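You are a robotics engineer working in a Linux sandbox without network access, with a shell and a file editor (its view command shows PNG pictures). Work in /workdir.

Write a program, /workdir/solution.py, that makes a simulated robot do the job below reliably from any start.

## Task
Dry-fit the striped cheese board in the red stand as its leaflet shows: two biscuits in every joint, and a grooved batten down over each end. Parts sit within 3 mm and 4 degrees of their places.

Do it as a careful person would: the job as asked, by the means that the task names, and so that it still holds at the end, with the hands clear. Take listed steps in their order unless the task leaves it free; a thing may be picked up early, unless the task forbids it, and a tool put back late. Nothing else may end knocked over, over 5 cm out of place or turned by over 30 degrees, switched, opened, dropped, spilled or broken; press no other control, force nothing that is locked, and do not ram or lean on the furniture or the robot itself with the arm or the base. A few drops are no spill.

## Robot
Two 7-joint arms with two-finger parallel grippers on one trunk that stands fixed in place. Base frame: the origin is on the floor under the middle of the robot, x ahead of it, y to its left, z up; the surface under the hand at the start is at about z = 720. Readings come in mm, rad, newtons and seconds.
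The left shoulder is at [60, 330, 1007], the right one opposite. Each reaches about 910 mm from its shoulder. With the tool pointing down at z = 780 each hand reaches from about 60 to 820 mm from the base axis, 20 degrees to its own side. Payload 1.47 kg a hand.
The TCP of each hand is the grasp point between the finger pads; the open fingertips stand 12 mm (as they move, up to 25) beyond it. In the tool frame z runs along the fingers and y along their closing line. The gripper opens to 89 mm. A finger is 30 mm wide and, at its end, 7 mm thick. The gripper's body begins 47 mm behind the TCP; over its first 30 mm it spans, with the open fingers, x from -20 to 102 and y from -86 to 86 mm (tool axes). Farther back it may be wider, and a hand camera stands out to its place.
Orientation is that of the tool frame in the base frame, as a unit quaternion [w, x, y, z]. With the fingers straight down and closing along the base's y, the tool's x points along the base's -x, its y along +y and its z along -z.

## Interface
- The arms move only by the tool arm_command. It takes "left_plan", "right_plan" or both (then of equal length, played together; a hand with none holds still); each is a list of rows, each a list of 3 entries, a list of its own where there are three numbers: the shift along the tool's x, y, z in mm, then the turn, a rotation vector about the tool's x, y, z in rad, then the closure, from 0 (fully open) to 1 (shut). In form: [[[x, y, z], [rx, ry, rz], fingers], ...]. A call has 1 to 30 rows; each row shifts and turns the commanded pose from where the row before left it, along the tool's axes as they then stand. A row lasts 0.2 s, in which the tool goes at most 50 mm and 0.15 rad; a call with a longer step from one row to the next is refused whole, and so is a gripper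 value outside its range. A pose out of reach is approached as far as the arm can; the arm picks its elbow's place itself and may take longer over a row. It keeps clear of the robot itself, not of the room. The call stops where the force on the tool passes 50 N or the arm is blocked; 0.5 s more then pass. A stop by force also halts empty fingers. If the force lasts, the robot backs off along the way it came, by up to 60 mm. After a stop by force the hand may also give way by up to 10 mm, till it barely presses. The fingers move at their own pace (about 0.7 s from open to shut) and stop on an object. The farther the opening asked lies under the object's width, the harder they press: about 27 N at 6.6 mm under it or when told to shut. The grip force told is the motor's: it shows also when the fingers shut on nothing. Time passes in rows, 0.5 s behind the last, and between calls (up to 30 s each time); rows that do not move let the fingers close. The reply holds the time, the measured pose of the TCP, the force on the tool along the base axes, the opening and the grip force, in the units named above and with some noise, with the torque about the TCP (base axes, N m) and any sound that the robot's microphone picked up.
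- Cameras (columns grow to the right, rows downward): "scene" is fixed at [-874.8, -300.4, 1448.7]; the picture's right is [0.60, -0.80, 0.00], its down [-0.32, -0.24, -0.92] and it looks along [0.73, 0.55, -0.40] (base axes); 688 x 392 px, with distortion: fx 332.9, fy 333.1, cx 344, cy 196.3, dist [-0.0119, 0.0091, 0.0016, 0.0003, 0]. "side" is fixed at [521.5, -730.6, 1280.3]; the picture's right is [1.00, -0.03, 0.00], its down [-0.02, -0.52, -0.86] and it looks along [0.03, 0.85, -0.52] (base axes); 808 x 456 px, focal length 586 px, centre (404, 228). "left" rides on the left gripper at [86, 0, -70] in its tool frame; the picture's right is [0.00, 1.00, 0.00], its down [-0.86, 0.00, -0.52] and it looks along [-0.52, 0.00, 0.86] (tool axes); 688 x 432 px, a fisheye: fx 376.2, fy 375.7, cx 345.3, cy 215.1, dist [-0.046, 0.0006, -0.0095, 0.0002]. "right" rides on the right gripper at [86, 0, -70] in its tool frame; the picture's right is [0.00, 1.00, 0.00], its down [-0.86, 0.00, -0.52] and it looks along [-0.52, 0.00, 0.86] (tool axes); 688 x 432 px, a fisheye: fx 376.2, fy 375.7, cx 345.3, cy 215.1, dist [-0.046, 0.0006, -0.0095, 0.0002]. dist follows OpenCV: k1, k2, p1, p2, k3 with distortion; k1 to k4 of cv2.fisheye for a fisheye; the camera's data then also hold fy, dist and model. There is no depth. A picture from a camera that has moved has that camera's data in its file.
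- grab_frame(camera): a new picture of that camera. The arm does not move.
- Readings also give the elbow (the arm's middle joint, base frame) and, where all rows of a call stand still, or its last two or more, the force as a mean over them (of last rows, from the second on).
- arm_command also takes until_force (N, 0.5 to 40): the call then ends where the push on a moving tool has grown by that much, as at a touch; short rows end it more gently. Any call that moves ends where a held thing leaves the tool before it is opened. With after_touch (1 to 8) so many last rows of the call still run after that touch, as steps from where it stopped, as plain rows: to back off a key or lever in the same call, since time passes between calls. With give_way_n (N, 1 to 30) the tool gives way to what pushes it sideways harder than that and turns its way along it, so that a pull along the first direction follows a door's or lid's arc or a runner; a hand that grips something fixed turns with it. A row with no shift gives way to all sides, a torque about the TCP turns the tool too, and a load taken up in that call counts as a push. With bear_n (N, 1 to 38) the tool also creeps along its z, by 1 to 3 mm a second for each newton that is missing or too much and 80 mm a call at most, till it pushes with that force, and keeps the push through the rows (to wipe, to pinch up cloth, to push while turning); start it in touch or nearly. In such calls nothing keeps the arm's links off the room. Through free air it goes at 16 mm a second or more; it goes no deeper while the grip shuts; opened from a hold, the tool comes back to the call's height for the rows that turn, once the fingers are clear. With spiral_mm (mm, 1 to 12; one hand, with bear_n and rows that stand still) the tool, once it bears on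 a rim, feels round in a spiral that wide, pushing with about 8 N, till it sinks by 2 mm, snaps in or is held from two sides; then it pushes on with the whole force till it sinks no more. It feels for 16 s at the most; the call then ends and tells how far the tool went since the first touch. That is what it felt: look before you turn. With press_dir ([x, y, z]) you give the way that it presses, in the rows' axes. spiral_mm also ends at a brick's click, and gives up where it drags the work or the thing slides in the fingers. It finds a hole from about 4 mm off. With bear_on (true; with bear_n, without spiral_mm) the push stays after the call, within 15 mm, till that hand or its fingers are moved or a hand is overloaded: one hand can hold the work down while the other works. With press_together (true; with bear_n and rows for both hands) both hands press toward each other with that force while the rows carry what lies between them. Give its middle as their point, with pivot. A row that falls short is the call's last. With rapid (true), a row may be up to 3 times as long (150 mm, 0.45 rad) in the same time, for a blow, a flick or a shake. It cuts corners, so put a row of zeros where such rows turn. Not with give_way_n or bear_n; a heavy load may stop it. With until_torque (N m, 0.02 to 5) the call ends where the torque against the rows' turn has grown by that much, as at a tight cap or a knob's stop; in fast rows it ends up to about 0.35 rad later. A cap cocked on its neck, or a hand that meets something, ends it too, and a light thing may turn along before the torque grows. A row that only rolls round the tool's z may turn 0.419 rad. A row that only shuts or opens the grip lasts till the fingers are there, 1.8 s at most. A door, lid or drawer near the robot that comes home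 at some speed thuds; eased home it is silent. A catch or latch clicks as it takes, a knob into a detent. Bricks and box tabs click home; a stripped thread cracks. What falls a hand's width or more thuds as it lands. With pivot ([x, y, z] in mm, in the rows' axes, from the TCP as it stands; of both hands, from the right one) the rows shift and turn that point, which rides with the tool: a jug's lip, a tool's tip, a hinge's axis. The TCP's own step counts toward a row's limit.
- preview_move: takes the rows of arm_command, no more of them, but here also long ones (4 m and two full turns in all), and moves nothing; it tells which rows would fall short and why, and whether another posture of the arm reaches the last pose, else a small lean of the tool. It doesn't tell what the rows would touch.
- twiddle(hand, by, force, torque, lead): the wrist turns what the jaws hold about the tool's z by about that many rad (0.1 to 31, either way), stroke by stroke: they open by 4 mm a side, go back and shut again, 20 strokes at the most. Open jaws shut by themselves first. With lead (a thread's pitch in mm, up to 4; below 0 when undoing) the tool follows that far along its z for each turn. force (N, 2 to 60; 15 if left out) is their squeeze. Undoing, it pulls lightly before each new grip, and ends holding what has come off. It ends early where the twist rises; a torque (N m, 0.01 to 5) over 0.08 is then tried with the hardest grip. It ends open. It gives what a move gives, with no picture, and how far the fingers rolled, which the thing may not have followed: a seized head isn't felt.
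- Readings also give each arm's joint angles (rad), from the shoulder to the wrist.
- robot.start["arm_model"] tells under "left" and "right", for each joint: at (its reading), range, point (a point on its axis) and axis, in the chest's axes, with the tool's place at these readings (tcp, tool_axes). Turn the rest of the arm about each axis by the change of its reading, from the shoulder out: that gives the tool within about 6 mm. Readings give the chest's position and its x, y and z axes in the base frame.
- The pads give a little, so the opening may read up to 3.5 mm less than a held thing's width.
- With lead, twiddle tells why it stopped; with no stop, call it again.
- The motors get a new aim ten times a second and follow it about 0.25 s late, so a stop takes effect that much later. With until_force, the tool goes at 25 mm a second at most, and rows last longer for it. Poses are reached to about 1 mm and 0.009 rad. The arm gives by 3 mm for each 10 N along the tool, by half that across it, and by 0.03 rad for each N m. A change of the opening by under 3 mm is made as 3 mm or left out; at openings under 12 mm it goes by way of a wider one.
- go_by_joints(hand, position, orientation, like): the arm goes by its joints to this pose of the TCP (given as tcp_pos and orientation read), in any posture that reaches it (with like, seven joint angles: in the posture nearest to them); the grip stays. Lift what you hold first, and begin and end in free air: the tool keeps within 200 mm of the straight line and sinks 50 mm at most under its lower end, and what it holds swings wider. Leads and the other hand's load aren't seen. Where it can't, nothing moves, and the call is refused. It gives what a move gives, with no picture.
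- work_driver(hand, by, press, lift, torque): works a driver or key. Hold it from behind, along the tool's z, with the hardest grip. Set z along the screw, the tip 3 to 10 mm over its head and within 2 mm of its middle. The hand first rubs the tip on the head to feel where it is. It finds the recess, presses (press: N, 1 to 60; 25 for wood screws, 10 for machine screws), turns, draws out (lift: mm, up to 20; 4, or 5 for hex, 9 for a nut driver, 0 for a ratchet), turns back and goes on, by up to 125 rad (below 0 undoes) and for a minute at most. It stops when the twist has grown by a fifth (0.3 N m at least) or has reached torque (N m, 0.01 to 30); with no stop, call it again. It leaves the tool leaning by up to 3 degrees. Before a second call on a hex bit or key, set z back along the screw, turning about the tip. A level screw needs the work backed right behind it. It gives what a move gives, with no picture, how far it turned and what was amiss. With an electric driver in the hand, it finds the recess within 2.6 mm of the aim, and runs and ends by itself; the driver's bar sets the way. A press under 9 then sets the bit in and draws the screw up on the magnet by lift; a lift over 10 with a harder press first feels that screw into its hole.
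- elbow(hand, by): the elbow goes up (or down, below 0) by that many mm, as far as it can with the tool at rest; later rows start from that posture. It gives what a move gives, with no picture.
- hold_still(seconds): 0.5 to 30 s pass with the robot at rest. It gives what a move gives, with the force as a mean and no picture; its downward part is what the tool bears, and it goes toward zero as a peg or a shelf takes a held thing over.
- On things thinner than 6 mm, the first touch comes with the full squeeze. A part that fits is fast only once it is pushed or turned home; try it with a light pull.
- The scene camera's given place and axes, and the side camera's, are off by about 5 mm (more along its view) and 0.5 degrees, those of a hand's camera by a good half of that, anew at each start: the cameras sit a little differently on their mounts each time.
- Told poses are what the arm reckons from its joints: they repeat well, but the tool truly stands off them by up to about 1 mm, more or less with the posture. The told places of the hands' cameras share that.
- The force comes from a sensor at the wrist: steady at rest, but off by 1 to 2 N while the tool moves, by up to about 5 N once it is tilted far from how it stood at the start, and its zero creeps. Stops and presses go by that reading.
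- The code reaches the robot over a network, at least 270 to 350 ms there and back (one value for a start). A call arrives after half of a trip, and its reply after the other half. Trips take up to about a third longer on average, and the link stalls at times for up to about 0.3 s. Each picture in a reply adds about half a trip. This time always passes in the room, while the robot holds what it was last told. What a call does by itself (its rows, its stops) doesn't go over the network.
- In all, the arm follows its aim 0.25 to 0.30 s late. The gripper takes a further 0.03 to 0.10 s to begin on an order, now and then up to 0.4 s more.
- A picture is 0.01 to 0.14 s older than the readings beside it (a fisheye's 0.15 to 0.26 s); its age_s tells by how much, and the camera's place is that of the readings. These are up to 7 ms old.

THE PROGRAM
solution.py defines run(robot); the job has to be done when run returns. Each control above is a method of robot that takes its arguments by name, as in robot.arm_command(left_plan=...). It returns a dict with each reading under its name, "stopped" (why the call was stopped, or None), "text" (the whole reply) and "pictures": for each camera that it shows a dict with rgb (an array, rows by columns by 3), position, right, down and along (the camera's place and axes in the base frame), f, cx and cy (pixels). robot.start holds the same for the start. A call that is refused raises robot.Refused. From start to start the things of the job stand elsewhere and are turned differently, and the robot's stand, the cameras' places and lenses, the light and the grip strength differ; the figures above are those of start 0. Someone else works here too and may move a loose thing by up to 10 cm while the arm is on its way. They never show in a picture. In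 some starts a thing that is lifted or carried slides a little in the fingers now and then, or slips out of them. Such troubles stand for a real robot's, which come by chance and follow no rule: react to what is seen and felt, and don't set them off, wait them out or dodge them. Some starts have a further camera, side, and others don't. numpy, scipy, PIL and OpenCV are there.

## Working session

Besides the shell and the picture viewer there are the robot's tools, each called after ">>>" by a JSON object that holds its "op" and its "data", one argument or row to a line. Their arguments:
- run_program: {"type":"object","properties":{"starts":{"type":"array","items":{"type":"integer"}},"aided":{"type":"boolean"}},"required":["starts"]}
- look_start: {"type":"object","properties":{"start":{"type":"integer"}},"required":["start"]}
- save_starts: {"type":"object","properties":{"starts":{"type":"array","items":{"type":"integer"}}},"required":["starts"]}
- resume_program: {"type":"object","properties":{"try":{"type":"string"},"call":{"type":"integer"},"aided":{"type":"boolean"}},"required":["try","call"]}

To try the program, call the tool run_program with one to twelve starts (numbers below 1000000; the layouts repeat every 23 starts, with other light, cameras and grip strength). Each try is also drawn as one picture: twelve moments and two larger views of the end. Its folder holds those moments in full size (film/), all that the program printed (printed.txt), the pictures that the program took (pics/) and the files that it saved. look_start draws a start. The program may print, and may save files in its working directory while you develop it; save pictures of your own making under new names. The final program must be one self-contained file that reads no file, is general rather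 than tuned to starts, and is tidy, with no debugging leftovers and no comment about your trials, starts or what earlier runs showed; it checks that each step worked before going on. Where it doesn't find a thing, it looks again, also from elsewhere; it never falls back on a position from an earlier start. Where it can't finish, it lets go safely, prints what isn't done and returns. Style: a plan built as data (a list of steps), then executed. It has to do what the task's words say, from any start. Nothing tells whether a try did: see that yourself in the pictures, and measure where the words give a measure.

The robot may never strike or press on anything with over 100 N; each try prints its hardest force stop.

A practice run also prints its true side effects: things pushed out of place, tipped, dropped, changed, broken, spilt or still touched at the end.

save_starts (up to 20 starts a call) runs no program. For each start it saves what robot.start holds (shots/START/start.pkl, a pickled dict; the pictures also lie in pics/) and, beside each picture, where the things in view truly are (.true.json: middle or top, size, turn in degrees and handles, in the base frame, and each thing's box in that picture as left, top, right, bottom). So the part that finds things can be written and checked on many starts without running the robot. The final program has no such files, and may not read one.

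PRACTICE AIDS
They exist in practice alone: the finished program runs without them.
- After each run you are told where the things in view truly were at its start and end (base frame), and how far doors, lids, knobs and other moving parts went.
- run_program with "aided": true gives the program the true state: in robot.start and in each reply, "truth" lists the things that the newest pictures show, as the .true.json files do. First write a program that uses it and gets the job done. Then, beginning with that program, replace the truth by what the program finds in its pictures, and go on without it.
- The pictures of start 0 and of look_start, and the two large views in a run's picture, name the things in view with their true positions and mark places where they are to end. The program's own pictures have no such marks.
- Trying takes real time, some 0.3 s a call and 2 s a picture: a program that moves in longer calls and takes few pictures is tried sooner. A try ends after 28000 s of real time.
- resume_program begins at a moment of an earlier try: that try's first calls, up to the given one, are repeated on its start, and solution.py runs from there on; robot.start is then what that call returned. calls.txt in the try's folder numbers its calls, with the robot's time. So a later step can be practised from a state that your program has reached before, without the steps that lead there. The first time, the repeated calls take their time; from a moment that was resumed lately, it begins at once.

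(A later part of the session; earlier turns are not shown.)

```bash
cd /workdir && cat src/28_arm.py src/30_hand.py src/14_gripper.py src/16_parts.py
```

```text
# ---------------------------------------------------------------- the arm's joints

SHOULDER = np.array([60.0, 330.0, 1007.0])
WRIST_BEHIND, WRIST_OFFSET = 247.0, 76.0
EASY_STRETCH, MOST_STRETCH = 625.0, 643.0  # from the shoulder to the wrist joint; the arm is straight at 650


class Arm:
    """A model of the arm that foresees which posture a move of the tool leads to."""

    def __init__(self, start, side):
        model, chest = start["arm_model"][side], Pose(start["chest position"], np.transpose(start["chest axes"]))
        self.at, self.limits = np.array(model["at"]), np.array(model["range"])
        self.points, self.axes = chest.to_base(model["point"]), np.array(model["axis"]) @ chest.R.T
        self.tool = chest * Pose(model["tcp"], np.transpose(model["tool_axes"]))

    def place(self, joints):
        """The tool's pose, and a point on each joint's axis and its direction."""
        frame, points, axes = Pose(), [], []
        for point, axis, R in zip(self.points, self.axes, turn(self.axes * (joints - self.at)[:, None])):
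            points.append(frame.to_base(point))
            axes.append(frame.R @ axis)
            frame = frame * Pose(point - R @ point, R)
        return frame * self.tool, np.array(points), np.array(axes)

    def follow(self, joints, poses):
        """The posture in which the least joint motion through the poses ends; None if it gets cramped on the way."""
        for goal in poses:
            for _ in range(12):
                tool, points, axes = self.place(joints)
                error = np.concatenate([goal.p - tool.p, 300.0 * turn_between(tool.R, goal.R)])
                if np.linalg.norm(error) < 2.0:
                    break
                jacobian = np.vstack([np.cross(axes, tool.p - points).T, 300.0 * axes.T])
                step = jacobian.T @ np.linalg.solve(jacobian @ jacobian.T + 25.0 * np.eye(6), error)
                joints = joints + step / max(1.0, np.abs(step).max() / 0.2)
            else:
                return None
            elbow_low = points[3, 2] < (points[0, 2] + points[5, 2]) / 2 + 20.0
            if elbow_low or np.any(np.abs(joints - self.limits.mean(1)) > np.ptp(self.limits, axis=1) / 2 - 0.15):
                return None
        return joints


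# ---------------------------------------------------------------- moving a hand

FINGERS_DOWN = np.diag([1.0, -1.0, -1.0])
ROW_SHIFT, ROW_TURN, MOST_ROWS = 42.0, 0.14, 30
WIDE_BERTH = 15.0
REST_POSTURE = np.array([-0.1, 0.0, -0.1, 2.02, 0.0, 0.89, -0.2])  # the upper arm stands upright
FRESH_POSTURES = np.array([[-0.1, -0.3, -0.1, 2.15, 0.0, 0.89, -0.2], [0.7, -0.4, -0.9, 2.15, -0.3, 0.9, 0.0],
                           [-0.9, -0.4, 0.7, 2.15, 0.3, 0.9, -0.4]])  # elbow up, out and in


class Mishap(Exception):
    """Something went otherwise than planned; the step may be tried again."""


def orientation(azimuth, pitch, lean):
    """Fingers down and the camera toward the azimuth; then pitched sideways, and leant to point under the camera."""
    return Rotation.from_euler("ZXY", [azimuth, pitch, -lean]).as_matrix() @ FINGERS_DOWN


def stance_of(tool, azimuth_near):
    """A tool pose as position, azimuth, pitch and lean."""
    azimuth, pitch, lean = Rotation.from_matrix(tool.R @ FINGERS_DOWN).as_euler("ZXY")
    return np.array([*tool.p, azimuth_near + math.remainder(azimuth - azimuth_near, math.tau), pitch, -lean])


def between_pads(pose):
    """A pose in tool axes, centred and squared as the closing fingers leave it."""
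    across = pose.R[:, np.abs(pose.R[1]).argmax()]
    return Pose(pose.p * [1, 0, 1], turn(np.cross(across * np.sign(across[1]), [0, 1, 0])) @ pose.R)


class Hull:
    """Points over the gripper and its load, in tool axes, each with the room that it needs."""

    def __init__(self, opening, load=None):
        fingers = finger_boxes(opening)
        groups = [(fingers[:4], 6.0, 1.5), (fingers[4:], 14.0, 4.0), (BODY, 22.0, 6.0), ([load.box] if load else [], 8.0, 1.0)]
        clouds = [(box.points(spacing), room) for boxes, spacing, room in groups for box in boxes]
        self.points = np.concatenate([points for points, _ in clouds])
        self.room = np.concatenate([np.full(len(points), room) for points, room in clouds])


class Hand:
    """One arm with its gripper and camera."""

    def __init__(self, robot, side):
        self.robot, self.side = robot, side
        self.mirror = 1.0 if side == "left" else -1.0
        self.shoulder = SHOULDER * [1, self.mirror, 1]
        self.arm, self.mount, self.bench = Arm(robot.start, side), NOMINAL_MOUNT, None
        self.rest = self.arm.place(REST_POSTURE)[0]
        self.closure, self.load, self.grip_width, self.origin = 0.0, None, 0.0, None
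        self.height_error = 0.0  # of the readings
        self.read(robot.start)
        self.aim = self.tool
        self.azimuth = stance_of(self.tool, self.mirror * self.joints[6])[3]

    def read(self, reply):
        w, x, y, z = reply[self.side + "_orientation"]
        self.tool = Pose(reply[self.side + "_tcp_pos"], Rotation.from_quat([x, y, z, w]).as_matrix()).raised(-self.height_error)
        self.force = np.array(reply[self.side + "_ft_force"])
        self.opening = reply[self.side + "_gripper_width"]
        self.joints = np.array(reply[self.side + "_joint angles"])
        self.stopped = reply["stopped"]

    def allow_for(self, height_error):
        self.height_error += height_error
        self.tool, self.aim = self.tool.raised(-height_error), self.aim.raised(-height_error)

    # Room and reach

    def stretch(self, tool):
        wrist = tool.to_local(self.shoulder) + [0, 0, WRIST_BEHIND]
        return math.hypot(math.hypot(wrist[0], wrist[1]) - WRIST_OFFSET, wrist[2])

    def within_reach(self, tool):
        """The pose, drawn in toward the shoulder as far as it has to be."""
        while self.stretch(tool) > MOST_STRETCH:
            inward = (self.shoulder - tool.to_base([0, 0, -WRIST_BEHIND])) * [1, 1, 0.2]
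            tool = tool.shifted(2.0 * inward / np.linalg.norm(inward))
        return tool

    def clearance(self, tool, hull, obstacles):
        """The least room to spare between the bench or an obstacle and the gripper, its load or the forearm."""
        wrist = tool.to_base([0, 0, -WRIST_BEHIND])
        points = np.concatenate([tool.to_base(hull.points), wrist + np.outer([0.1, 0.2, 0.3], self.shoulder - wrist)])
        room = np.concatenate([hull.room, [55.0] * 3])
        least = min(WIDE_BERTH, np.min(points[:, 2] - room) - BENCH_Z)
        for box in obstacles:
            near = np.abs(points - box.pose.p).max(1) < np.linalg.norm(box.half) + room + WIDE_BERTH
            if near.any():
                least = min(least, np.min(box.distance(points[near]) - room[near]))
        return least

    def boxes(self):
        """The gripper and its load as obstacles for the other hand."""
        return [box.carried(self.tool) for box in BODY + finger_boxes(self.opening) + ([self.load.box] if self.load else [])]

    # Moves

    def play(self, poses, step=ROW_SHIFT, **options):
        """Takes the tool through the poses. A pose given twice makes it stand still for a row."""
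        rows = []
        for pose in poses:
            start, spin = self.aim, Rotation.from_matrix(self.aim.R.T @ pose.R).as_rotvec()
            count = max(1, math.ceil(max(np.linalg.norm(pose.p - start.p) / step, np.linalg.norm(spin) / ROW_TURN)))
            for k in range(1, count + 1):
                rows.append([self.aim.to_local(self.aim.p + (pose.p - start.p) / count).tolist(),
                             (spin / count).tolist(), self.closure])
                self.aim = Pose(start.p + (pose.p - start.p) * k / count, start.R @ turn(spin * k / count))
            self.azimuth = stance_of(pose, self.azimuth)[3]
        for first in range(0, len(rows), MOST_ROWS):
            self.read(self.robot.arm_command(**{self.side + "_plan": rows[first:first + MOST_ROWS]}, **options))
            if self.stopped:
                break
        if self.stopped or self.miss(self.aim) > 5.0:
            self.aim = self.tool
        self.check_load()

    def miss(self, goal):
        """How far the fingers, or the ends of a stave in them, are from where they should be."""
        return np.linalg.norm(goal.p - self.tool.p) + 60.0 * np.linalg.norm(turn_between(goal.R, self.tool.R))

    def check_load(self):
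        if self.load and self.closure == 1.0 and self.opening < 0.5 * self.grip_width:
            name, self.load = self.load.kind.name, None
            raise Mishap(f"the {name} has left the {self.side} hand")

    def routes(self, start, end):
        """Ways between two stances, two poses to a row: straight, or up, across and down at growing heights."""
        ways = [[start, end]]
        for lift in (0, 30, 60, 100, 150, 210):
            height = max(start[2], end[2]) + lift
            ways.append([start, *[np.where(np.arange(6) == 2, height, s) for s in (start, end)], end])
        for way in ways:
            legs = []
            for a, b in zip(way, way[1:]):
                rows = max(np.linalg.norm(b[:3] - a[:3]) / ROW_SHIFT, np.linalg.norm(b[3:] - a[3:]) / ROW_TURN)
                if rows > 1e-3:
                    stances = np.linspace(a, b, 2 * math.ceil(rows * 1.02) + 1)[1:]
                    legs.append([self.within_reach(Pose(s[:3], orientation(*s[3:]))) for s in stances])
            yield legs

    def way(self, start, azimuth, goal, obstacles):
        """The rows of the lowest way between two poses that gives the obstacles a wide berth."""
        hull = Hull(self.opening, self.load)
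        ends = [(end.p, self.clearance(end, hull, obstacles)) for end in (start, goal)]
        best, best_spare = None, -np.inf
        for legs in self.routes(stance_of(start, azimuth), stance_of(goal, -0.4 * self.mirror)):
            spare = 0.0
            for pose in itertools.chain(*legs):
                wanted = min(WIDE_BERTH, *[room + 0.3 * np.linalg.norm(pose.p - p) for p, room in ends]) - 1.0
                room = self.clearance(pose, hull, obstacles)
                spare = min(spare, room - wanted if room > min(0.0, ends[0][1] - 0.5) else -np.inf)
                if spare <= best_spare:
                    break
            if spare > best_spare:
                best, best_spare = legs, spare
            if spare == 0.0:
                break
        if best is None:
            raise Mishap(f"the {self.side} hand has no clear way")
        return [pose for leg in best for pose in (*leg[1::2], leg[-1])] + [goal]

    def ease(self, joints, poses):
        """0 if the arm gets cramped on its way through the poses, 1 if it does on its way back to rest, else 2."""
        joints = self.arm.follow(joints, poses)
        if joints is None:
            return 0
        home = next(self.routes(stance_of(poses[-1], -0.4 * self.mirror), stance_of(self.rest, 0.0)))
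        joints = self.arm.follow(joints, itertools.chain(*home))
        return 1 if joints is None or joints[5] < 0 else 2

    def can_take(self, tool, load, obstacles):
        """Whether the hand can bring a load to this pose with ease and with room all round."""
        if self.stretch(tool) > EASY_STRETCH or self.clearance(tool, Hull(STAVE[2], load), obstacles) < WIDE_BERTH:
            return False
        way = next(self.routes(stance_of(self.rest, 0.0), stance_of(tool, -0.4 * self.mirror)))
        return self.ease(FRESH_POSTURES[0], list(itertools.chain(*way))) == 2

    def travel(self, goal, obstacles, then=()):
        """Goes to a pose, from which it can then go through further ones. Where the arm would get cramped, it first
        takes a fresh posture."""
        goal = self.within_reach(goal)
        way, fresh = self.way(self.aim, self.azimuth, goal, obstacles), None
        best = self.ease(self.joints, [*way, *then])
        for posture in FRESH_POSTURES:
            if best < 2:
                ease = self.ease(posture, [*self.way(self.arm.place(posture)[0], 0.0, goal, obstacles), *then])
                best, fresh = (ease, posture) if ease > best else (best, fresh)
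        if fresh is not None:
            self.take_posture(fresh, obstacles)
            way = self.way(self.aim, self.azimuth, goal, obstacles)
        self.play(way)
        if self.miss(goal) > 6.0:
            raise Mishap(f"the {self.side} hand did not arrive ({self.stopped or 'out of reach'})")

    def retire(self, obstacles):
        self.play(self.way(self.aim, self.azimuth, self.rest, obstacles))

    def take_posture(self, joints, obstacles):
        """Unwinds the arm, by way of its rest. If the robot finds no way from there, the arm stays as it is."""
        self.retire(obstacles)
        tool = self.arm.place(joints)[0]
        x, y, z, w = Rotation.from_matrix(tool.R).as_quat().tolist()
        with contextlib.suppress(self.robot.Refused):
            self.read(self.robot.elbow(hand=self.side, by=100.0))
            self.read(self.robot.go_by_joints(hand=self.side, position=tool.raised(self.height_error).p.tolist(),
                                              orientation=[w, x, y, z], like=joints.tolist()))
            self.aim = tool if self.miss(tool) < 5.0 else self.tool
        self.check_load()

    def settle(self, goal, away, tolerance=0.7):
        """Goes to a nearby pose closely. Tiny moves stall in the joints, so each correction backs away first."""
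        self.play([goal] * 3)
        for _ in range(2):
            if self.miss(goal) > tolerance:
                self.aim = self.tool
                self.play([goal.shifted(away * 10.0), goal, goal, goal])

    def feel(self, goal, force, step=4.0):
        """Goes to a pose slowly, and stops at a touch."""
        self.play([goal], step, until_force=force)
        return bool(self.stopped)

    def open(self, opening, wait=True):
        """Sets the opening, now or during the next move."""
        self.closure, self.load = 1.0 - min(opening / FULL_OPENING, 1.0), None
        if wait and abs(self.opening - opening) > 2.0:
            self.play([self.aim])

    def shut(self, part, width):
        """Grips a part, given in the base frame, across this width."""
        self.closure = 1.0
        self.play([self.aim])
        if not -3.5 < self.opening - width < 2.0 or self.opening < 1.5:
            raise Mishap(f"the {self.side} hand did not get the {part.kind.name} (opening {self.opening:.1f})")
        self.load, self.grip_width = Part(part.kind, between_pads(self.tool.inverse() * part.pose)), width

    def held(self):
        return self.load.carried(self.tool)

    # Pictures

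    def look_from(self, tool, obstacles, then=()):
        """A view from this tool pose, or from as far above it as there is room."""
        hull = Hull(self.opening, self.load)
        poses = (self.within_reach(tool.raised(height)) for height in range(0, 100, 8))
        self.travel(next((pose for pose in poses if self.clearance(pose, hull, obstacles) > 3.0), tool), obstacles, then)
        return self.view()

    def picture(self):
        return self.robot.grab_frame(camera=self.side)["pictures"][self.side]

    def view(self, picture=None, tool=None):
        """A new view, or that of a picture taken earlier from this tool pose."""
        picture, tool = picture or self.picture(), tool or self.tool
        fingers = [box.grown(0.7).carried(tool) for box in finger_boxes(self.opening)]
        return View(picture, tool * self.mount, self.bench).behind(fingers)


# ---------------------------------------------------------------- the gripper and its camera

FULL_OPENING = 89.0
FINGER_REACH = 24.5  # from the TCP to the fingertips, nearly shut
FINGER_WIDTH = 30.0
CAMERA_TILT = math.radians(31.1)
NOMINAL_MOUNT = Pose([86, 0, -70], turn([0, -CAMERA_TILT, 0]) @ turn([0, 0, math.pi / 2]))
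BODY = [Box.between((-25, -56, -100), (35, 56, -45)), Box.between((-40, -42, -200), (40, 42, -90)),
        Box.between((30, -16, -100), (112, 16, -62)), Box.between((-55, -55, -300), (55, 55, -200))]


def finger_reach(opening):
    return FINGER_REACH - 14.0 * (opening / FULL_OPENING) ** 2.2


def finger_boxes(opening):
    """The fingers and their links in tool axes."""
    tip, x, y = finger_reach(opening), FINGER_WIDTH / 2, opening / 2
    stages = [(7.5, tip - 20, tip), (13.5, tip - 45, tip - 16), (28.0, tip - 62, tip - 40), (53.0 - 0.25 * y, -80, -38)]
    return [Box.between((-x, side * y, low), (x, side * (y + thickness), high))
            for thickness, low, high in stages for side in (1, -1)]


def open_finger_edges():
    """What the camera sees of the fully open fingers against the background, in tool axes."""
    lines = [((15, 47.3, 10.2), (15, 50.8, 10.2), 1, (0, 0, 1)),
             ((11, 44.4, 10.2), (-9, 44.4, 10.1), 3, (0, 0, 1)),
             ((-14.25, 44.4, 5), (-14.25, 44.4, -20), 4, (-1, 0, 0)),
             ((15, 52.1, 8.5), (15, 52.1, -5), 2, (0, 1, 0)),
             ((15, 53.1, -9), (15, 53.15, -27), 3, (0, 1, 0)),
             ((9, 65.2, -36.8), (9, 71.5, -43.1), 2, (0, 0.74, 0.67))]
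    pieces = facing(np.array([piece for line in lines for piece in cut_edge(*line)]), NOMINAL_MOUNT.p)
    return np.concatenate([pieces, pieces * [1, -1, 1]])


def calibrate_mount(pictures):
    """Where the camera truly sits on the hand, from the open fingers, and the share of their edges found."""
    view, edges = View(pictures[0], NOMINAL_MOUNT), open_finger_edges()
    view.rgb = np.mean([picture["rgb"] for picture in pictures], axis=0, dtype=np.float32)
    across = np.arange(-7, 7.1, 0.4)
    grid = np.stack(np.meshgrid(across, across, np.arange(-8, 8.1, 1.0)), -1).reshape(-1, 3)
    score = Profiles(view, Pose(), edges, 10.0, brighter_outside=True).support(-grid @ NOMINAL_MOUNT.R.T @ edges[:, 2].T)
    view.camera = NOMINAL_MOUNT.nudged([*grid[score.argmax()], 0, 0, 0])
    for reach in (1.5, 0.9):
        pieces, pixels = Profiles(view, Pose(), edges, reach, brighter_outside=True).peaks(2.0)

        def gaps(x):
            return edge_gaps(view, NOMINAL_MOUNT.nudged(x[:6]), Pose(), pieces, pixels) - x[6]

        step = solve(gaps, [3, 3, 4, 0.005, 0.005, 0.005, 0.2])
        view.camera = NOMINAL_MOUNT.nudged(step[:6])
    return view.camera, np.sum(np.abs(gaps(step)) < 0.8) / len(edges)


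# ---------------------------------------------------------------- the parts and the leaflet

@dataclass(eq=False)
class Kind:
    """A kind of part and how it is handled."""
    name: str
    wood: str
    shape: Shape
    symmetries: tuple  # the axes about which a half turn leaves it the same
    leans: tuple  # of the tool toward its far end, in degrees, best first
    spots: tuple  # for the fingertips, best first: how far along it and how far down its sides
    slack_axis: int  # about which it may be tilted a little as it goes in
    travel: float  # how far it goes down into its joint
    push: float  # the force that seats it, in N


def stave_kind(name, wood, symmetries):
    spots = tuple((along, 19.0) for along in (0, -15, 15, -30, 30, -45))
    return Kind(name, wood, STAVE_SHAPE, symmetries, (38, 44, 50, 56, 30), spots, 0, POCKET_DEPTH, 8.0)


BOTTOM_STAVE = stave_kind("slotted walnut stave", "walnut", (2,))
TOP_STAVE = stave_kind("plain walnut stave", "walnut", (2,))
MAPLE_STAVE = stave_kind("maple stave", "maple", (0, 1, 2))
CHERRY_STAVE = stave_kind("cherry stave", "cherry", (0, 1, 2))
OVAL_BISCUIT = Kind("biscuit", "beech", BISCUIT_SHAPE, (0, 1, 2), (40, 46, 52, 58, 32, 24), ((3, 9.0),),
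                    0, BISCUIT[2] / 2, 4.0)
GROOVED_BATTEN = Kind("batten", "oak", BATTEN_SHAPE, (0,), (42, 36, 48, 54, 30, 60, 68), ((-2, 48), (-2, 60), (-2, 72)),
                      2, BATTEN[2], 8.0)


@dataclass(eq=False)
class Part:
    kind: Kind
    pose: Pose
    free: bool = False  # not in a rack, holder or joint
    fallen: bool = False  # not upright

    @property
    def box(self):
        return self.kind.shape.box(self.pose)

    @property
    def floor(self):
        """The height from which it is in sight."""
        return 2.0 + (BENCH_Z if self.free else HOLDER_Z if self.kind is GROOVED_BATTEN else BENCH_Z + RACK[2] - 1.0)

    def carried(self, frame):
        return Part(self.kind, frame * self.pose)

    def twins(self):
        """The poses in which it would look the same."""
        return [self.pose, *[self.pose.half_turned(axis) for axis in self.kind.symmetries]]


@dataclass(eq=False)
class Step:
    """One step of the leaflet: a part, at its place in the stand's axes."""
    name: str
    part: Part


def leaflet_steps():
    steps, floor = [], STAND[2] / 2 - POCKET_DEPTH
    for level, kind in enumerate((BOTTOM_STAVE, MAPLE_STAVE, CHERRY_STAVE, MAPLE_STAVE, TOP_STAVE)):
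        joint = floor + level * STAVE[2]
        for end, way in (("left", 1), ("right", -1)) if level else ():
            steps.append(Step(f"{end} biscuit of joint {level}", Part(OVAL_BISCUIT, Pose([way * SLOT_OFFSET, 0, joint]))))
        steps.append(Step(f"stave {level + 1}, the {kind.name}", Part(kind, Pose([0, 0, joint + STAVE[2] / 2]))))
    batten = Pose([-(STAVE[0] + BATTEN[0]) / 2 - BATTEN_PLAY, 0, floor + BATTEN[2] / 2])
    for end, yaw in (("right", 0.0), ("left", math.pi)):
        steps.append(Step(f"{end} batten", Part(GROOVED_BATTEN, Pose(R=turn(UP * yaw)) * batten)))
    return steps
```

```bash
cd /workdir && cat src/12_edges.py src/10_camera.py
```

```text
# ---------------------------------------------------------------- fitting shapes to the edges in pictures

EDGE_NOISE = 0.25  # pixels


def facing(pieces, eye):
    """Edge pieces (middle, half span, outward direction) with that direction made square to the line of sight."""
    normal = np.cross(pieces[:, 1], pieces[:, 0] - eye)
    normal /= np.linalg.norm(normal, axis=1, keepdims=True)
    normal *= np.where(np.sum(normal * pieces[:, 2], axis=1) < 0, -1.0, 1.0)[:, None]
    return np.stack([pieces[:, 0], pieces[:, 1], normal], axis=1)


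def cut_edge(start, end, count, *directions):
    """An edge as short pieces: rows of middle, half span and the directions given."""
    ends = np.linspace(start, end, count + 1)
    return [[(a + b) / 2, (b - a) / 2, *directions] for a, b in zip(ends, ends[1:])]


class Shape:
    """A prism: its section runs anticlockwise in the first two of the axes named, and piece tells how long the
    pieces of its edges are along each of its own axes."""

    def __init__(self, size, section, axes, piece):
        self.half = np.array(size, float) / 2
        rise = UP * self.half[axes[2]]
        corners = np.array([[*point, 0.0] for point in section])
        sides = np.roll(corners, -1, axis=0) - corners
        sides /= np.linalg.norm(sides, axis=1, keepdims=True)
        normals = np.cross(sides, UP)
        sharp = np.sum(sides * np.roll(sides, 1, axis=0), axis=1) < 0.8
        pieces = []
        for i, (corner, side, normal) in enumerate(zip(corners, sides, normals)):
            j = (i + 1) % len(corners)
            start, end = corner + side * sharp[i], corners[j] - side * sharp[j]
            for way in (1, -1):
                count = math.ceil(np.linalg.norm(end - start) / piece[axes[np.abs(side).argmax()]])
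                pieces += cut_edge(start + way * rise, end + way * rise, count, normal, way * UP)
            if sharp[i] and np.cross(sides[i - 1], side)[2] > 0:
                count = math.ceil(2 * rise[2] / piece[axes[2]])
                pieces += cut_edge(corner - rise + UP, corner + rise - UP, count, normal, normals[i - 1])
        self.pieces = np.array(pieces)[..., np.argsort(axes)]

    def box(self, pose):
        return Box(pose, self.half)

    def only(self, wanted):
        """The shape with just those edge pieces whose middles pass a test."""
        shape = copy.copy(self)
        shape.pieces = self.pieces[wanted(*self.pieces[:, 0].T)]
        return shape

    def edges(self, view, pose, floor):
        """The pieces that border a face turned to the camera and lie above the floor."""
        eye = pose.to_local(view.camera.p)
        middle, span, first, second = self.pieces.transpose(1, 0, 2)
        sight = (eye - middle) / np.linalg.norm(eye - middle, axis=1, keepdims=True)
        shown = np.maximum(np.sum(first * sight, axis=1), np.sum(second * sight, axis=1)) > 0.2
        shown &= pose.to_base(middle)[:, 2] > floor
        return facing(np.stack([middle, span, first + second], axis=1)[shown], eye)


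def both_ends(half_section):
    return [*half_section, *[(-u, -v) for u, v in half_section]]


def stave_section():
    (x, y), (tip, tongue) = STAVE[:2] / 2, (STAVE[0] / 2 + TONGUE[0], TONGUE[1] / 2)
    return both_ends([(x, -y), (x, -tongue), (tip, -tongue), (tip, tongue), (x, tongue), (x, y)])


def biscuit_section():
    x, z = BISCUIT[[0, 2]] / 2
    radius = (x * x + z * z) / (2 * z)
    angles = np.linspace(1, -1, 9)[:-1] * math.asin(x / radius)
    return both_ends([(radius * math.sin(a), radius * math.cos(a) + z - radius) for a in angles])


def batten_section():
    (x, y), lip, floor, groove = BATTEN[:2] / 2, BATTEN[0] / 2 - LIP_CHAMFER, BATTEN[0] / 2 - GROOVE[0], GROOVE[1] / 2
    return [(lip, y), (-x, y), (-x, -y), (lip, -y), (lip, -groove), (floor, -groove), (floor, groove), (lip, groove)]


STAND_SHAPE = Shape(STAND, both_ends([STAND[:2] * (0.5, -0.5), STAND[:2] / 2]), (0, 1, 2), (20.0, 9.0, 20.0))
STAVE_SHAPE = Shape(STAVE + [2 * TONGUE[0], 0, 0], stave_section(), (0, 1, 2), (12.0, 2.5, 12.0))
BISCUIT_SHAPE = Shape(BISCUIT, biscuit_section(), (0, 2, 1), (10.0, 4.0, 10.0))
BATTEN_SHAPE = Shape(BATTEN, batten_section(), (0, 1, 2), (4.5, 4.5, 12.0))
BATTEN_END = BATTEN_SHAPE.only(lambda x, y, z: (z > BATTEN[2] / 2 - 1) & ((x < 1 - BATTEN[0] / 2) | (abs(y) > BATTEN[1] / 2 - 1)))


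class Profiles:
    """Colour contrast across each edge piece, as a function of the offset from it."""

    STEP = 0.15

    def __init__(self, view, pose, pieces, reach, brighter_outside=False):
        self.view, self.pieces = view, pieces
        self.middle = pose.to_base(pieces[:, 0])
        span, self.normal = pieces[:, 1] @ pose.R.T, pieces[:, 2] @ pose.R.T
        margin = 8
        count = int(reach / self.STEP) + margin
        offsets = np.arange(-count, count + 1) * self.STEP
        along = np.linspace(-0.92, 0.92, 13)
        points = (self.middle[:, None, None] + along[:, None, None] * span[:, None, None]
                  + offsets[:, None] * self.normal[:, None, None])
        colours, seen = view.sample(points)
        slope = gaussian_filter1d(colours.mean(1), 2.5, axis=1, order=1) / self.STEP
        contrast = np.maximum(slope.sum(2), 0) / 1.7 if brighter_outside else np.linalg.norm(slope, axis=2)
        self.seen = minimum_filter1d(seen.all(1), 9, axis=1)[:, margin:-margin]
        self.contrast = contrast[:, margin:-margin] * self.seen
        self.offsets = offsets[margin:-margin]

    def support(self, shifts):
        """How well the pieces lie on edges when they are offset by each row of shifts."""
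        value = np.log1p(self.contrast / 6.0)
        index = np.clip(np.round((shifts - self.offsets[0]) / self.STEP).astype(int), 0, len(self.offsets) - 1)
        return value[np.arange(len(value)), index].sum(-1)

    def peaks(self, least=3.0):
        """The pieces that show an edge, and the pixel at which each shows it."""
        c = self.contrast
        is_peak = np.zeros(c.shape, bool)
        is_peak[:, 1:-1] = ((c[:, 1:-1] >= c[:, :-2]) & (c[:, 1:-1] > c[:, 2:])
                            & self.seen[:, :-2] & self.seen[:, 2:])
        weighted = c * is_peak * np.exp(-(self.offsets / self.offsets[-1]) ** 2)
        rows = np.flatnonzero(weighted.max(1) > least)
        best = weighted[rows].argmax(1)
        before, top, after = (c[rows, best + k] for k in (-1, 0, 1))
        offset = self.offsets[best] + self.STEP * 0.5 * (before - after) / (before - 2 * top + after - 1e-9)
        return self.pieces[rows], self.view.project(self.middle[rows] + offset[:, None] * self.normal[rows])

    def in_sight(self):
        return self.pieces[self.seen[:, len(self.offsets) // 2]]


def edge_gaps(view, camera, pose, pieces, pixels):
    """Distance in pixels by which found edges lie outside the projected pieces."""
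    middle = pieces[:, 0]
    a, b, c = view.project(pose.to_base([middle, middle + 0.05 * pieces[:, 1], middle + 0.2 * pieces[:, 2]]), camera)
    across = (b - a)[:, ::-1] * [1, -1]
    across /= np.linalg.norm(across, axis=1, keepdims=True) + 1e-12
    across *= np.sign(np.sum(across * (c - a), axis=1))[:, None]
    return np.sum(across * (pixels - a), axis=1)


def solve(gaps, leeway):
    """Robust least squares: the parameters, each held near zero by its leeway, that close the gaps."""
    leeway = np.asarray(leeway, float)

    def residuals(x):
        gap = gaps(x * leeway) / EDGE_NOISE
        return np.concatenate([np.sign(gap) * 2.0 * np.sqrt(np.log1p(gap * gap / 4.0) + 1e-12), x])

    plain = least_squares(lambda x: np.concatenate([gaps(x * leeway) / EDGE_NOISE, x]),
                          np.zeros(len(leeway)), loss="soft_l1", f_scale=2.0, max_nfev=25).x
    return least_squares(residuals, plain, max_nfev=25).x * leeway


def best_step(sights, pose, slack, size):
    """Coarse search, within the slack, for the shift and turn with most edge support."""
    counts = np.minimum(np.ceil(slack / np.repeat([0.6, 0.6 / size], 3)), [45, 20, 20, 20, 20, 20]).astype(int)
    steps = np.stack(np.meshgrid(*[np.linspace(-s, s, 2 * n + 1) for s, n in zip(slack, counts)]), -1).reshape(-1, 6)
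    score = -0.3 * np.sum((steps / np.maximum(slack, 1e-9)) ** 2, axis=1)
    for view, pieces in sights:
        effect = np.hstack([pieces[:, 2], np.cross(pieces[:, 0], pieces[:, 2])])
        score += Profiles(view, pose, pieces, (np.abs(effect) @ slack).max() + 1.0).support(steps @ effect.T)
    return steps[score.argmax()]


def locate(views, shape, guess, slack, leeway, floor=BENCH_Z + 2, whole=True):
    """Moves a guessed pose onto the edges seen.

    Slack is how far to search and leeway how far the guess is trusted, as shifts and turns in its own axes.
    Returns the pose and the share of the edges in sight that were found, lengthwise or crosswise, whichever is less.
    Unless the whole pose is asked for, the ends may be out of sight.
    """
    def sights(pose):
        pairs = [(view, shape.edges(view, pose, floor)) for view in views]
        return [(view, pieces) for view, pieces in pairs if len(pieces)]

    slack = np.array(slack, float)
    step = best_step(sights(guess), guess, slack, shape.half.max())
    for reach in (1.5, 1.2, 0.9):
        pose, searched = guess.nudged(step), step * (slack > 0)
        profiles = [Profiles(view, pose, pieces, reach) for view, pieces in sights(pose)]
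        found = [(profile.view, *profile.peaks()) for profile in profiles]
        if not found:
            return guess, 0.0

        def gaps(x):
            moved = guess.nudged(searched + x[:6])
            return np.concatenate([edge_gaps(view, view.camera, moved, pieces, pixels) - x[6]
                                   for view, pieces, pixels in found])

        change = solve(gaps, [*leeway, 0.2])
        step = searched + change[:6]
    matched = np.concatenate([pieces for _, pieces, _ in found])[np.abs(gaps(change)) < 1.2]
    in_sight = np.concatenate([profile.in_sight() for profile in profiles])
    found, sought = (np.bincount(np.abs(pieces[:, 1, 0]) > 1e-6, minlength=2) for pieces in (matched, in_sight))
    crosswise, lengthwise = found / np.maximum(sought, 1)
    if not whole and (crosswise < 0.4 or sought[0] < 2):
        return guess.nudged(step * [0, 1, 1, 1, 1, 1]), lengthwise * (sought[1] > 5)
    return guess.nudged(step), min(crosswise, lengthwise)


def best_fit(fits):
    return max(fits, key=lambda fit: fit[1])


def edge_strength(views, shape, pose, floor=BENCH_Z + 2):
    """How sharply the pictures show the edges of a thing at this pose."""
    sights = [(view, shape.edges(view, pose, floor)) for view in views]
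    return sum(np.log1p(Profiles(view, pose, pieces, 0.45).contrast.max(1) / 6.0).sum() for view, pieces in sights if len(pieces))


def locate_resting(views, shape, guess, shift, twist, floor=BENCH_Z + 2, whole=True):
    """Locates a thing that rests at a known height and may only be shifted, and twisted about the vertical."""
    upright = np.abs(guess.R[2]) > 0.7
    slack = [*np.where(upright, 0.0, shift), *np.where(upright, twist, 0.0)]
    leeway = [*np.where(upright, 1.0, 2.0), *np.where(upright, max(twist, 0.004) / 2, 0.002)]
    return locate(views, shape, guess, slack, leeway, floor, whole)


def locate_top(views, shape, guess, shift, twist, whole=True):
    """Locates a resting thing by the edges of its top alone."""
    return locate_resting(views, shape, guess, shift, twist, shape.box(guess).corners()[:, 2].max() - 6.0, whole)


def locate_held(view, shape, expected):
    """Locates a gripped thing, which can only have slid in the plane of the finger pads. The camera sees just the tip
    of a biscuit and the upper end of a batten."""
    if shape is BISCUIT_SHAPE:
        pose, share = locate([view], shape, expected, [8, 0, 0, 0, 0, 0], [4, 0.5, 0.3, 0.003, 0.003, 0.005])
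        return pose if share > 0.4 else expected, 1.0
    if shape is BATTEN_SHAPE:
        views, guesses = [view.uncovered()], [expected.raised(-drop) for drop in range(0, 50, 8)]
        fits = [locate(views, BATTEN_END, guess, [8, 0, 4, 0, 0, 0], [4, 0.5, 4, 0.002, 0.002, 0.01]) for guess in guesses]
        return max(fits, key=lambda fit: edge_strength(views, BATTEN_END, fit[0]))
    pose, share = locate([view], shape, expected, [10, 0.6, 9, 0, 0, 0], [5, 0.5, 3, 0.003, 0.003, 0.005], whole=False)
    slid = abs(expected.to_local(pose.p)[0]) > 1.5 or expected.p[2] - pose.p[2] > 2.5
    return pose if slid else expected, share


# ---------------------------------------------------------------- poses, boxes and pictures

def unit(vector):
    return vector / np.linalg.norm(vector)


def turn(vector):
    return Rotation.from_rotvec(vector).as_matrix()


def turn_between(a, b):
    """Rotation vector, in base axes, that takes orientation a to b."""
    return Rotation.from_matrix(b @ a.T).as_rotvec()


class Pose:
    """A rigid frame: origin p and axes R (as columns)."""

    def __init__(self, p=(0, 0, 0), R=None):
        self.p = np.array(p, float)
        self.R = np.eye(3) if R is None else np.array(R, float)

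    @staticmethod
    def level(p, yaw):
        return Pose(p, turn([0, 0, yaw]))

    @property
    def yaw(self):
        return math.atan2(self.R[1, 0], self.R[0, 0])

    def __mul__(self, other):
        return Pose(self.p + self.R @ other.p, self.R @ other.R)

    def inverse(self):
        return Pose(-self.R.T @ self.p, self.R.T)

    def to_base(self, points):
        return np.asarray(points, float) @ self.R.T + self.p

    def to_local(self, points):
        return (np.asarray(points, float) - self.p) @ self.R

    def nudged(self, step):
        """Shifted and turned by six numbers in its own axes."""
        return self * Pose(step[:3], turn(step[3:]))

    def shifted(self, by):
        return Pose(self.p + by, self.R)

    def raised(self, height):
        return self.shifted(UP * height)

    def half_turned(self, axis=2):
        return self * Pose(R=np.diag(np.where(np.arange(3) == axis, 1.0, -1.0)))


def squared(pose, z):
    """A pose brought to this height, with the axis that is nearest to the vertical set upright."""
    axis = pose.R[:, np.abs(pose.R[2]).argmax()]
    return Pose([*pose.p[:2], z], turn(np.cross(axis * np.sign(axis[2]), UP)) @ pose.R)


@dataclass
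class Box:
    pose: Pose
    half: np.ndarray

    @staticmethod
    def between(low, high):
        return Box(Pose(np.add(low, high) / 2), np.abs(np.subtract(high, low)) / 2)

    def carried(self, frame):
        return Box(frame * self.pose, self.half)

    def grown(self, by):
        return Box(self.pose, self.half + by)

    def distance(self, points):
        """Distance of points from the surface, below zero inside."""
        beyond = np.abs(self.pose.to_local(points)) - self.half
        return np.linalg.norm(np.maximum(beyond, 0), axis=-1) + np.minimum(beyond.max(-1), 0)

    def points(self, spacing):
        """Points over the surface."""
        axes = [np.linspace(-h, h, int(2 * h / spacing) + 2) for h in self.half]
        grid = np.stack(np.meshgrid(*axes), -1).reshape(-1, 3)
        return self.pose.to_base(grid[np.any(np.abs(grid) > self.half - 1e-6, axis=1)])

    def corners(self):
        return self.points(np.inf)

    def split(self, longest):
        counts = np.ceil(2 * self.half / longest).astype(int)
        half = self.half / counts
        return [Box(self.pose * Pose((2 * np.array(index) + 1) * half - self.half), half)
                for index in np.ndindex(*counts)]

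    def gap(self, other):
        return min(a.distance([*b.points(6.0), b.pose.p]).min() for a, b in ((self, other), (other, self)))


class View:
    """One picture of a hand's fisheye camera and the place it was taken from."""

    def __init__(self, picture, camera, bench=None):
        self.rgb = np.asarray(picture["rgb"], np.float32)
        self.focal = np.array([picture["f"], picture["fy"]])
        self.centre = np.array([picture["cx"], picture["cy"]])
        self.dist = picture["dist"]
        self.camera = camera
        self.bench = bench  # the bench's colour in this camera
        self.clear = np.full(self.rgb.shape[:2], np.inf, np.float32)  # how far each line of sight is free

    def project(self, points, camera=None):
        local = (camera or self.camera).to_local(points)
        radius = np.hypot(local[..., 0], local[..., 1]) + 1e-9
        angle = np.minimum(np.arctan2(radius, local[..., 2]), 1.4)
        scale = angle * np.polyval([*self.dist[::-1], 1.0], angle * angle) / radius
        return self.centre + self.focal * local[..., :2] * scale[..., None]

    def sample(self, points):
        """Colours at base-frame points, and whether each is in the picture and not covered."""
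        pixels = self.project(points).astype(np.float32)
        flat = pixels.reshape(-1, pixels.shape[-2], 2)
        colours = cv2.remap(self.rgb, flat, None, cv2.INTER_LINEAR, borderMode=cv2.BORDER_REPLICATE)
        clear = cv2.remap(self.clear, flat, None, cv2.INTER_NEAREST, borderValue=0.0).reshape(pixels.shape[:-1])
        inside = np.linalg.norm(pixels - self.centre, axis=-1) < 0.95 * self.focal[0]
        return colours.reshape(*clear.shape, 3), inside & (np.linalg.norm(points - self.camera.p, axis=-1) < clear)

    def uncovered(self):
        view = copy.copy(self)
        view.clear = np.full_like(self.clear, np.inf)
        return view

    def behind(self, boxes):
        """The same picture without what these boxes cover."""
        view = copy.copy(self)
        for piece in itertools.chain(*[box.split(30.0) for box in boxes]):
            outline = cv2.convexHull(np.round(self.project(piece.corners())).astype(np.int32))
            cover = cv2.fillConvexPoly(np.full_like(self.clear, np.inf), outline, float(piece.distance(self.camera.p)))
            view.clear = np.minimum(view.clear, cover)
        return view
```

```bash
cd /workdir && cat dev/h.py dev/inj.py dev/cfg.py dev/st.py dev/lg.sh dev/build.sh
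```

```text
# ======== dev harness: logging only
import pickle as _pk, time as _time, traceback as _tb
np.set_printoptions(precision=1,suppress=True,linewidth=200)
_LOG=None; _N={'call':0,'pic':0,'t':0.0,'img':0}; _FITS=[]; _TR={}
def _log(*a):
    print('%4d %6.1f'%(_N['call'],_N['t']),*a,file=_LOG,flush=True)
def _d(pose,ref):
    d=ref.inverse()*pose; return 'd%s r%s'%(d.p,(1000*Rotation.from_matrix(d.R).as_rotvec()).round())
class _Robot:
    def __init__(s,r): s._r=r; s.start=r.start; s.Refused=r.Refused
    def __getattr__(s,name):
        f=getattr(s._r,name)
        def g(**k):
            d=f(**k); _N['call']+=1; _N['t']=d.get('time_s',_N['t'])
            if name=='grab_frame':
                _N['pic']=_N['call']; _N['truth']=d.get('truth'); _TR[_N['call']]=d.get('truth')
            if d.get('stopped') or 'ound' in d['text'] : _log('   !',name,{a:b for a,b in k.items() if 'plan' not in a},str(d.get('stopped'))[:70],[l for l in d['text'].split('\n') if 'ound' in l])
            return d
        return g
def _wrap(obj,name,after=None,before=None):
    f=obj[name] if isinstance(obj,dict) else getattr(obj,name)
    def g(*a,**k):
        if before: before(*a,**k)
        try: r=f(*a,**k)
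        except Mishap as e:
            if not getattr(e,'seen',0): _log('   MISHAP in',name,e); e.seen=1
            raise
        if after: after(r,*a,**k)
        return r
    if isinstance(obj,dict): obj[name]=g
    else: setattr(obj,name,g)
_SH={id(STAND_SHAPE):'stand',id(STAVE_SHAPE):'stave',id(BISCUIT_SHAPE):'biscuit',id(BATTEN_SHAPE):'batten',id(BATTEN_END):'batten'}
def _after_locate(r,views,shape,guess,slack,leeway,floor=BENCH_Z+2,whole=True):
    if _N.get('quiet'): return
    v=views[0]
    T=_N.get('truth') or []; T=T.get('things',T) if isinstance(T,dict) else T
    T=sorted([t for t in T if isinstance(t,dict) and _SH[id(shape)] in t.get('name','') and 'centre' in t],key=lambda t:np.linalg.norm(t['centre']-r[0].p))
    tr=' TRUE%s err%s yaw%s tilt%s'%(np.array(T[0]['centre']).astype(int),r[0].p-T[0]['centre'],T[0].get('yaw'),T[0].get('tilt')) if T else ''
    _log('      fit',_SH[id(shape)],'pic',getattr(v,'n',None),_d(r[0],guess),'q%.2f'%r[1],tr)
    _FITS.append(dict(n=getattr(v,'n',None),cam=(v.camera.p,v.camera.R),clear=cv2.imencode('.png',np.minimum(v.clear/2,255).astype(np.uint8))[1],shape=_SH[id(shape)],guess=(guess.p,guess.R),pose=(r[0].p,r[0].R),q=r[1],slack=slack,leeway=leeway,floor=floor))
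_wrap(globals(),'locate',_after_locate)
def _tag(r,h,*a,**k): r.n=_N['pic']
_wrap(Hand,'view',_tag)
def _st(t):
    s=stance_of(t,0); return '%s az%d pi%d le%d'%(s[:3],*np.degrees(s[3:]).round())
_wrap(Hand,'travel',lambda r,h,goal,*a,**k:_log('    travel',h.side,_st(h.tool),'miss %.1f'%h.miss(h.aim),'q',h.joints))
_wrap(Hand,'settle',lambda r,h,goal,*a,**k:_log('    settle',h.tool.p-goal.p,'miss %.1f'%h.miss(goal),'f',h.force))
_wrap(Hand,'feel',lambda r,h,goal,*a,**k:_log('    feel',r,h.tool.p-goal.p,'f',h.force,'w',h.opening))
_wrap(Hand,'shut',lambda r,h,*a,**k:_log('    shut w',h.opening,'f',h.force,'err',h.tool.p-h.aim.p))
_wrap(Hand,'play')
_wrap(Hand,'take_posture',lambda r,h,like,o:_log('    posture',h.side,h.joints,'like',like))
_wrap(Job,'lower',lambda r,*a,**k:_log('   lower -> %.1f'%r))
_wrap(Job,'see_fitted',lambda r,j,*a,**k:_log('   check',r and (r[0].p-r[1].p)@j.stand.R))
_wrap(Job,'check'); _wrap(Job,'put_back',None,lambda j,h:_log('PUTBACK'))
_wrap(Job,'recover',None,lambda j:_log('RECOVER',j.active.side,_st(j.active.tool),'w',j.active.opening))
_wrap(Job,'take_aim',lambda r,j,hold,step:_log('   aim',(r.pose.p-hold.part.pose.p)@j.stand.R,'%.0f'%(1000*turn_between(hold.part.pose.R,r.pose.R)[2])))
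_wrap(Job,'fit',None,lambda j,step:_log('STEP',step.name))
_wrap(Job,'set_aside',None,lambda j,part,step:_log('ASIDE',part.kind.name,part.pose.p))
_wrap(Job,'take',None,lambda j,hold:_log('  take',hold.part.kind.name,hold.part.pose.p,'yaw %.1f'%np.degrees(hold.part.pose.yaw),hold.grip.hand.side,'tilt',hold.tilt))
def _true(kind,p):
    T=_N.get('truth') or []; T=T.get('things',T) if isinstance(T,dict) else T
    T=sorted([t for t in T if isinstance(t,dict) and _SH[id(kind.shape)] in t.get('name','') and 'centre' in t],key=lambda t:np.linalg.norm(t['centre']-p))
    return ' TRUE%s err%s yaw%s tilt%s'%(np.array(T[0]['centre']).astype(int),p-T[0]['centre'],T[0].get('yaw'),T[0].get('tilt')) if T else ''
def _pp(part): return '%s %s up%s yaw%d'%(part.kind.name[:8],part.pose.p,part.pose.R[2].round(2).tolist(),np.degrees(part.pose.yaw))+_true(part.kind,part.pose.p)
_ST=[]
def _keep(tag,views,shape,pose,wooden,**k):
    _ST.append(dict(tag=tag,call=_N['call'],views=[dict(n=v.n,cam=(v.camera.p,v.camera.R),bench=v.bench,clear=cv2.imencode('.png',np.minimum(v.clear/2,255).astype(np.uint8))[1]) for v in views],shape=_SH[id(shape)],pose=pose and (pose.p,pose.R),wooden=[(b.pose.p,b.pose.R,b.half) for b in wooden],**k))
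_wrap(StrayWood,'sharpened',lambda r,s,shape,guess:(_keep('sharp',s.raw,shape,r,s.wooden,guess=(guess.p,guess.R)),_log('   sharpened',_d(r,guess),'like %.2f'%s.likeness(shape,r))))
_wrap(Job,'drag',lambda r,j,hold,shift:_log('  DRAGGED',shift,_pp(hold.part)))
_swinit=StrayWood.__init__
def _sw(s,views,wooden): _swinit(s,views,wooden); s.raw=views; s.wooden=wooden
StrayWood.__init__=_sw
_wrap(StrayWood,'find',lambda r,s,shape,area:(_keep('find',s.raw,shape,r[0],s.wooden,area=np.packbits(area),q=r[1]),_log('   find',_SH[id(shape)],r[0] and r[0].p,'like %.2f'%r[1])))
_wrap(Job,'study',lambda r,j,part:_log('  STUDIED',_pp(part)))
_wrap(Job,'see_offered',lambda r,j,g,grip:_log('  OFFERED',r,_pp(g.held())))
_wrap(Job,'take_over',lambda r,j,g,grip:_log('  TAKEN OVER')); _wrap(Job,'retrieve')
_wrap(Job,'set_down',lambda r,*a,**k:_log('  SETDOWN',_pp(r)))
def _sv(r,j):
    _N['quiet']=0; _log('SURVEY stand',j.stand.p,'%.1f'%np.degrees(j.stand.yaw),[(p.kind.name[:3]+'F'*int(p.fallen),p.pose.p.round().tolist(),round(np.degrees(p.pose.yaw))) for p in j.loose])
_wrap(Job,'survey',_sv,lambda j:_N.update(quiet=1))
_run=run
_print=print
def print(*a,**k):
    if k: return _print(*a,**k)
    _print(str(' '.join(map(str,a)))[:110])
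def run(robot):
    global _LOG
    _LOG=open('log.txt','w')
    try: _run(_Robot(robot))
    except Exception: _log(_tb.format_exc()); print(_tb.format_exc()[-600:])
    print('calls',_N['call'],'t',_N['t'])
    _pk.dump(_ST,open('strays.pkl','wb')); _pk.dump(_FITS,open('fits.pkl','wb')); _pk.dump(_TR,open('truth.pkl','wb'))


# ======== dev harness: drop injection
_INJ={'left':None,'right':None,'n':0,'done':set()}
def _arm(r,j,hold):
    pass
def _before_take(j,hold):
    step=j.open_steps()[0]; i=j.steps.index(step); rng=_INJ['rng']
    p=_PROB(i,hold.part.kind) if (i not in _INJ['done'] and not hold.part.fallen) else 0.0
    _INJ['pending']=(hold.grip.hand,int(rng.integers(*_ROWS)),i) if rng.random()<p else None
_wrap(Job,'take',None,_before_take)
class _Inj:
    def __init__(s,r): s._r=r; s.start=r.start; s.Refused=r.Refused
    def __getattr__(s,name): return getattr(s._r,name)
    def arm_command(s,**k):
        P=_INJ.get('pending')
        if P and P[0].load and P[0].side+'_plan' in k:
            hand,n,i=P; key=hand.side+'_plan'; rows=k[key]
            if 'until_force' in k: _INJ['pending']=None
            elif n>=len(rows): _INJ['pending']=(hand,n-len(rows),i)
            else:
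                _INJ['pending']=None; _INJ['done'].add(i); c=1-(hand.grip_width+10)/89
                d=s._r.arm_command(**{key:(rows[:n]+[[a,b,c] for a,b,_ in rows[n:n+3]]+[[[0,0,0],[0,0,0],c]])[:30]})
                d=s._r.arm_command(**{key:[[[0,0,0],[0,0,0],1.0]]}); _N['call']+=1
                _log('INJECTED',hand.load.kind.name,d[hand.side+'_tcp_pos']); d['stopped']='injected'
                return d
        return s._r.arm_command(**k)
_run2=run
class _Stop(Exception): pass
def _maybe_stop(j,step):
    if j.steps.index(step)>=_LAST: raise _Stop()
_wrap(Job,'fit',None,_maybe_stop)
def run(robot):
    _INJ['rng']=np.random.default_rng(int(abs(robot.start['left_tcp_pos'][0]*1000+robot.start['pictures']['scene']['position'][0]*77))+_SEED)
    _run2(_Inj(robot))

_PROB=lambda i,kind:1.0 if i in (0,1,3) else 0.0
_ROWS=(5,16); _LAST=4; _SEED=0
# dev/st.py RUN call : overlays of stray records
exec(open('/workdir/dev/fits.py').read().split("if __name__")[0])
def loadst(run):
    d=glob.glob(f'/workdir/runs/{run}')[0]; S=pickle.load(open(d+'/strays.pkl','rb')); fs=runpics(d)
    calls=[int(l.split()[0]) for l in open(d+'/calls.txt') if 'grab_frame' in l]
    for s in S:
        s['run']=run; s['files']=[fs[calls.index(v['n'])] for v in s['views']]
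    return S
def sviews(s):
    V=[]
    for v,f in zip(s['views'],s['files']):
        w=fview(dict(v,file=f)); w.bench=v['bench']; w.n=v['n']; V.append(w)
    return V
def swood(s): return [Box(Pose(p,R),h) for p,R,h in s['wooden']]
def sheet(V,shape,pose,S=2,W=400,H=400):
    ims=[crop(draw(v,pose,shape,s=S,floor=0),v,pose.p,S,W,H) for v in V]
    return hst(ims) if len(ims)<=4 else np.vstack([hst(ims[:4]),hst((ims[4:]+ims)[:4])])
if __name__=='__main__':
    S=loadst(sys.argv[1]); rows=[]
    for c in sys.argv[2:]:
        s=[s for s in S if s['call']==int(c)][-1]
        rows.append(sheet(sviews(s),SH[s['shape']],Pose(*s['pose']),int(os.environ.get('S',2)),int(os.environ.get('W',400)),int(os.environ.get('H',400))))
    w=max(r.shape[1] for r in rows); save(np.vstack([np.pad(r,((0,0),(0,w-r.shape[1]),(0,0))) for r in rows]),'a')
#!/bin/bash
# dev/lg.sh RUN from to [all]: compact log
awk -v a=$2 -v b=$3 '$1>=a && $1<=b' /workdir/runs/$1/log.txt | if [ -z "$4" ]; then grep -v "travel\|settle\|posture\|   fit \|! arm_c"; else cat; fi | sed -E "s/SURVEY stand.*(\('[a-z]{3}F.*)/SURVEY \1/; s/SURVEY stand.*/SURVEY/; s/ +/ /g" | cut -c1-${W:-170}
#!/bin/bash
# dev/build.sh [harness.py]
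cd /workdir; cat src/*.py > solution.py; for f in "$@"; do cat $f >> solution.py; done; python3 -c "exec(open('solution.py').read())"
```

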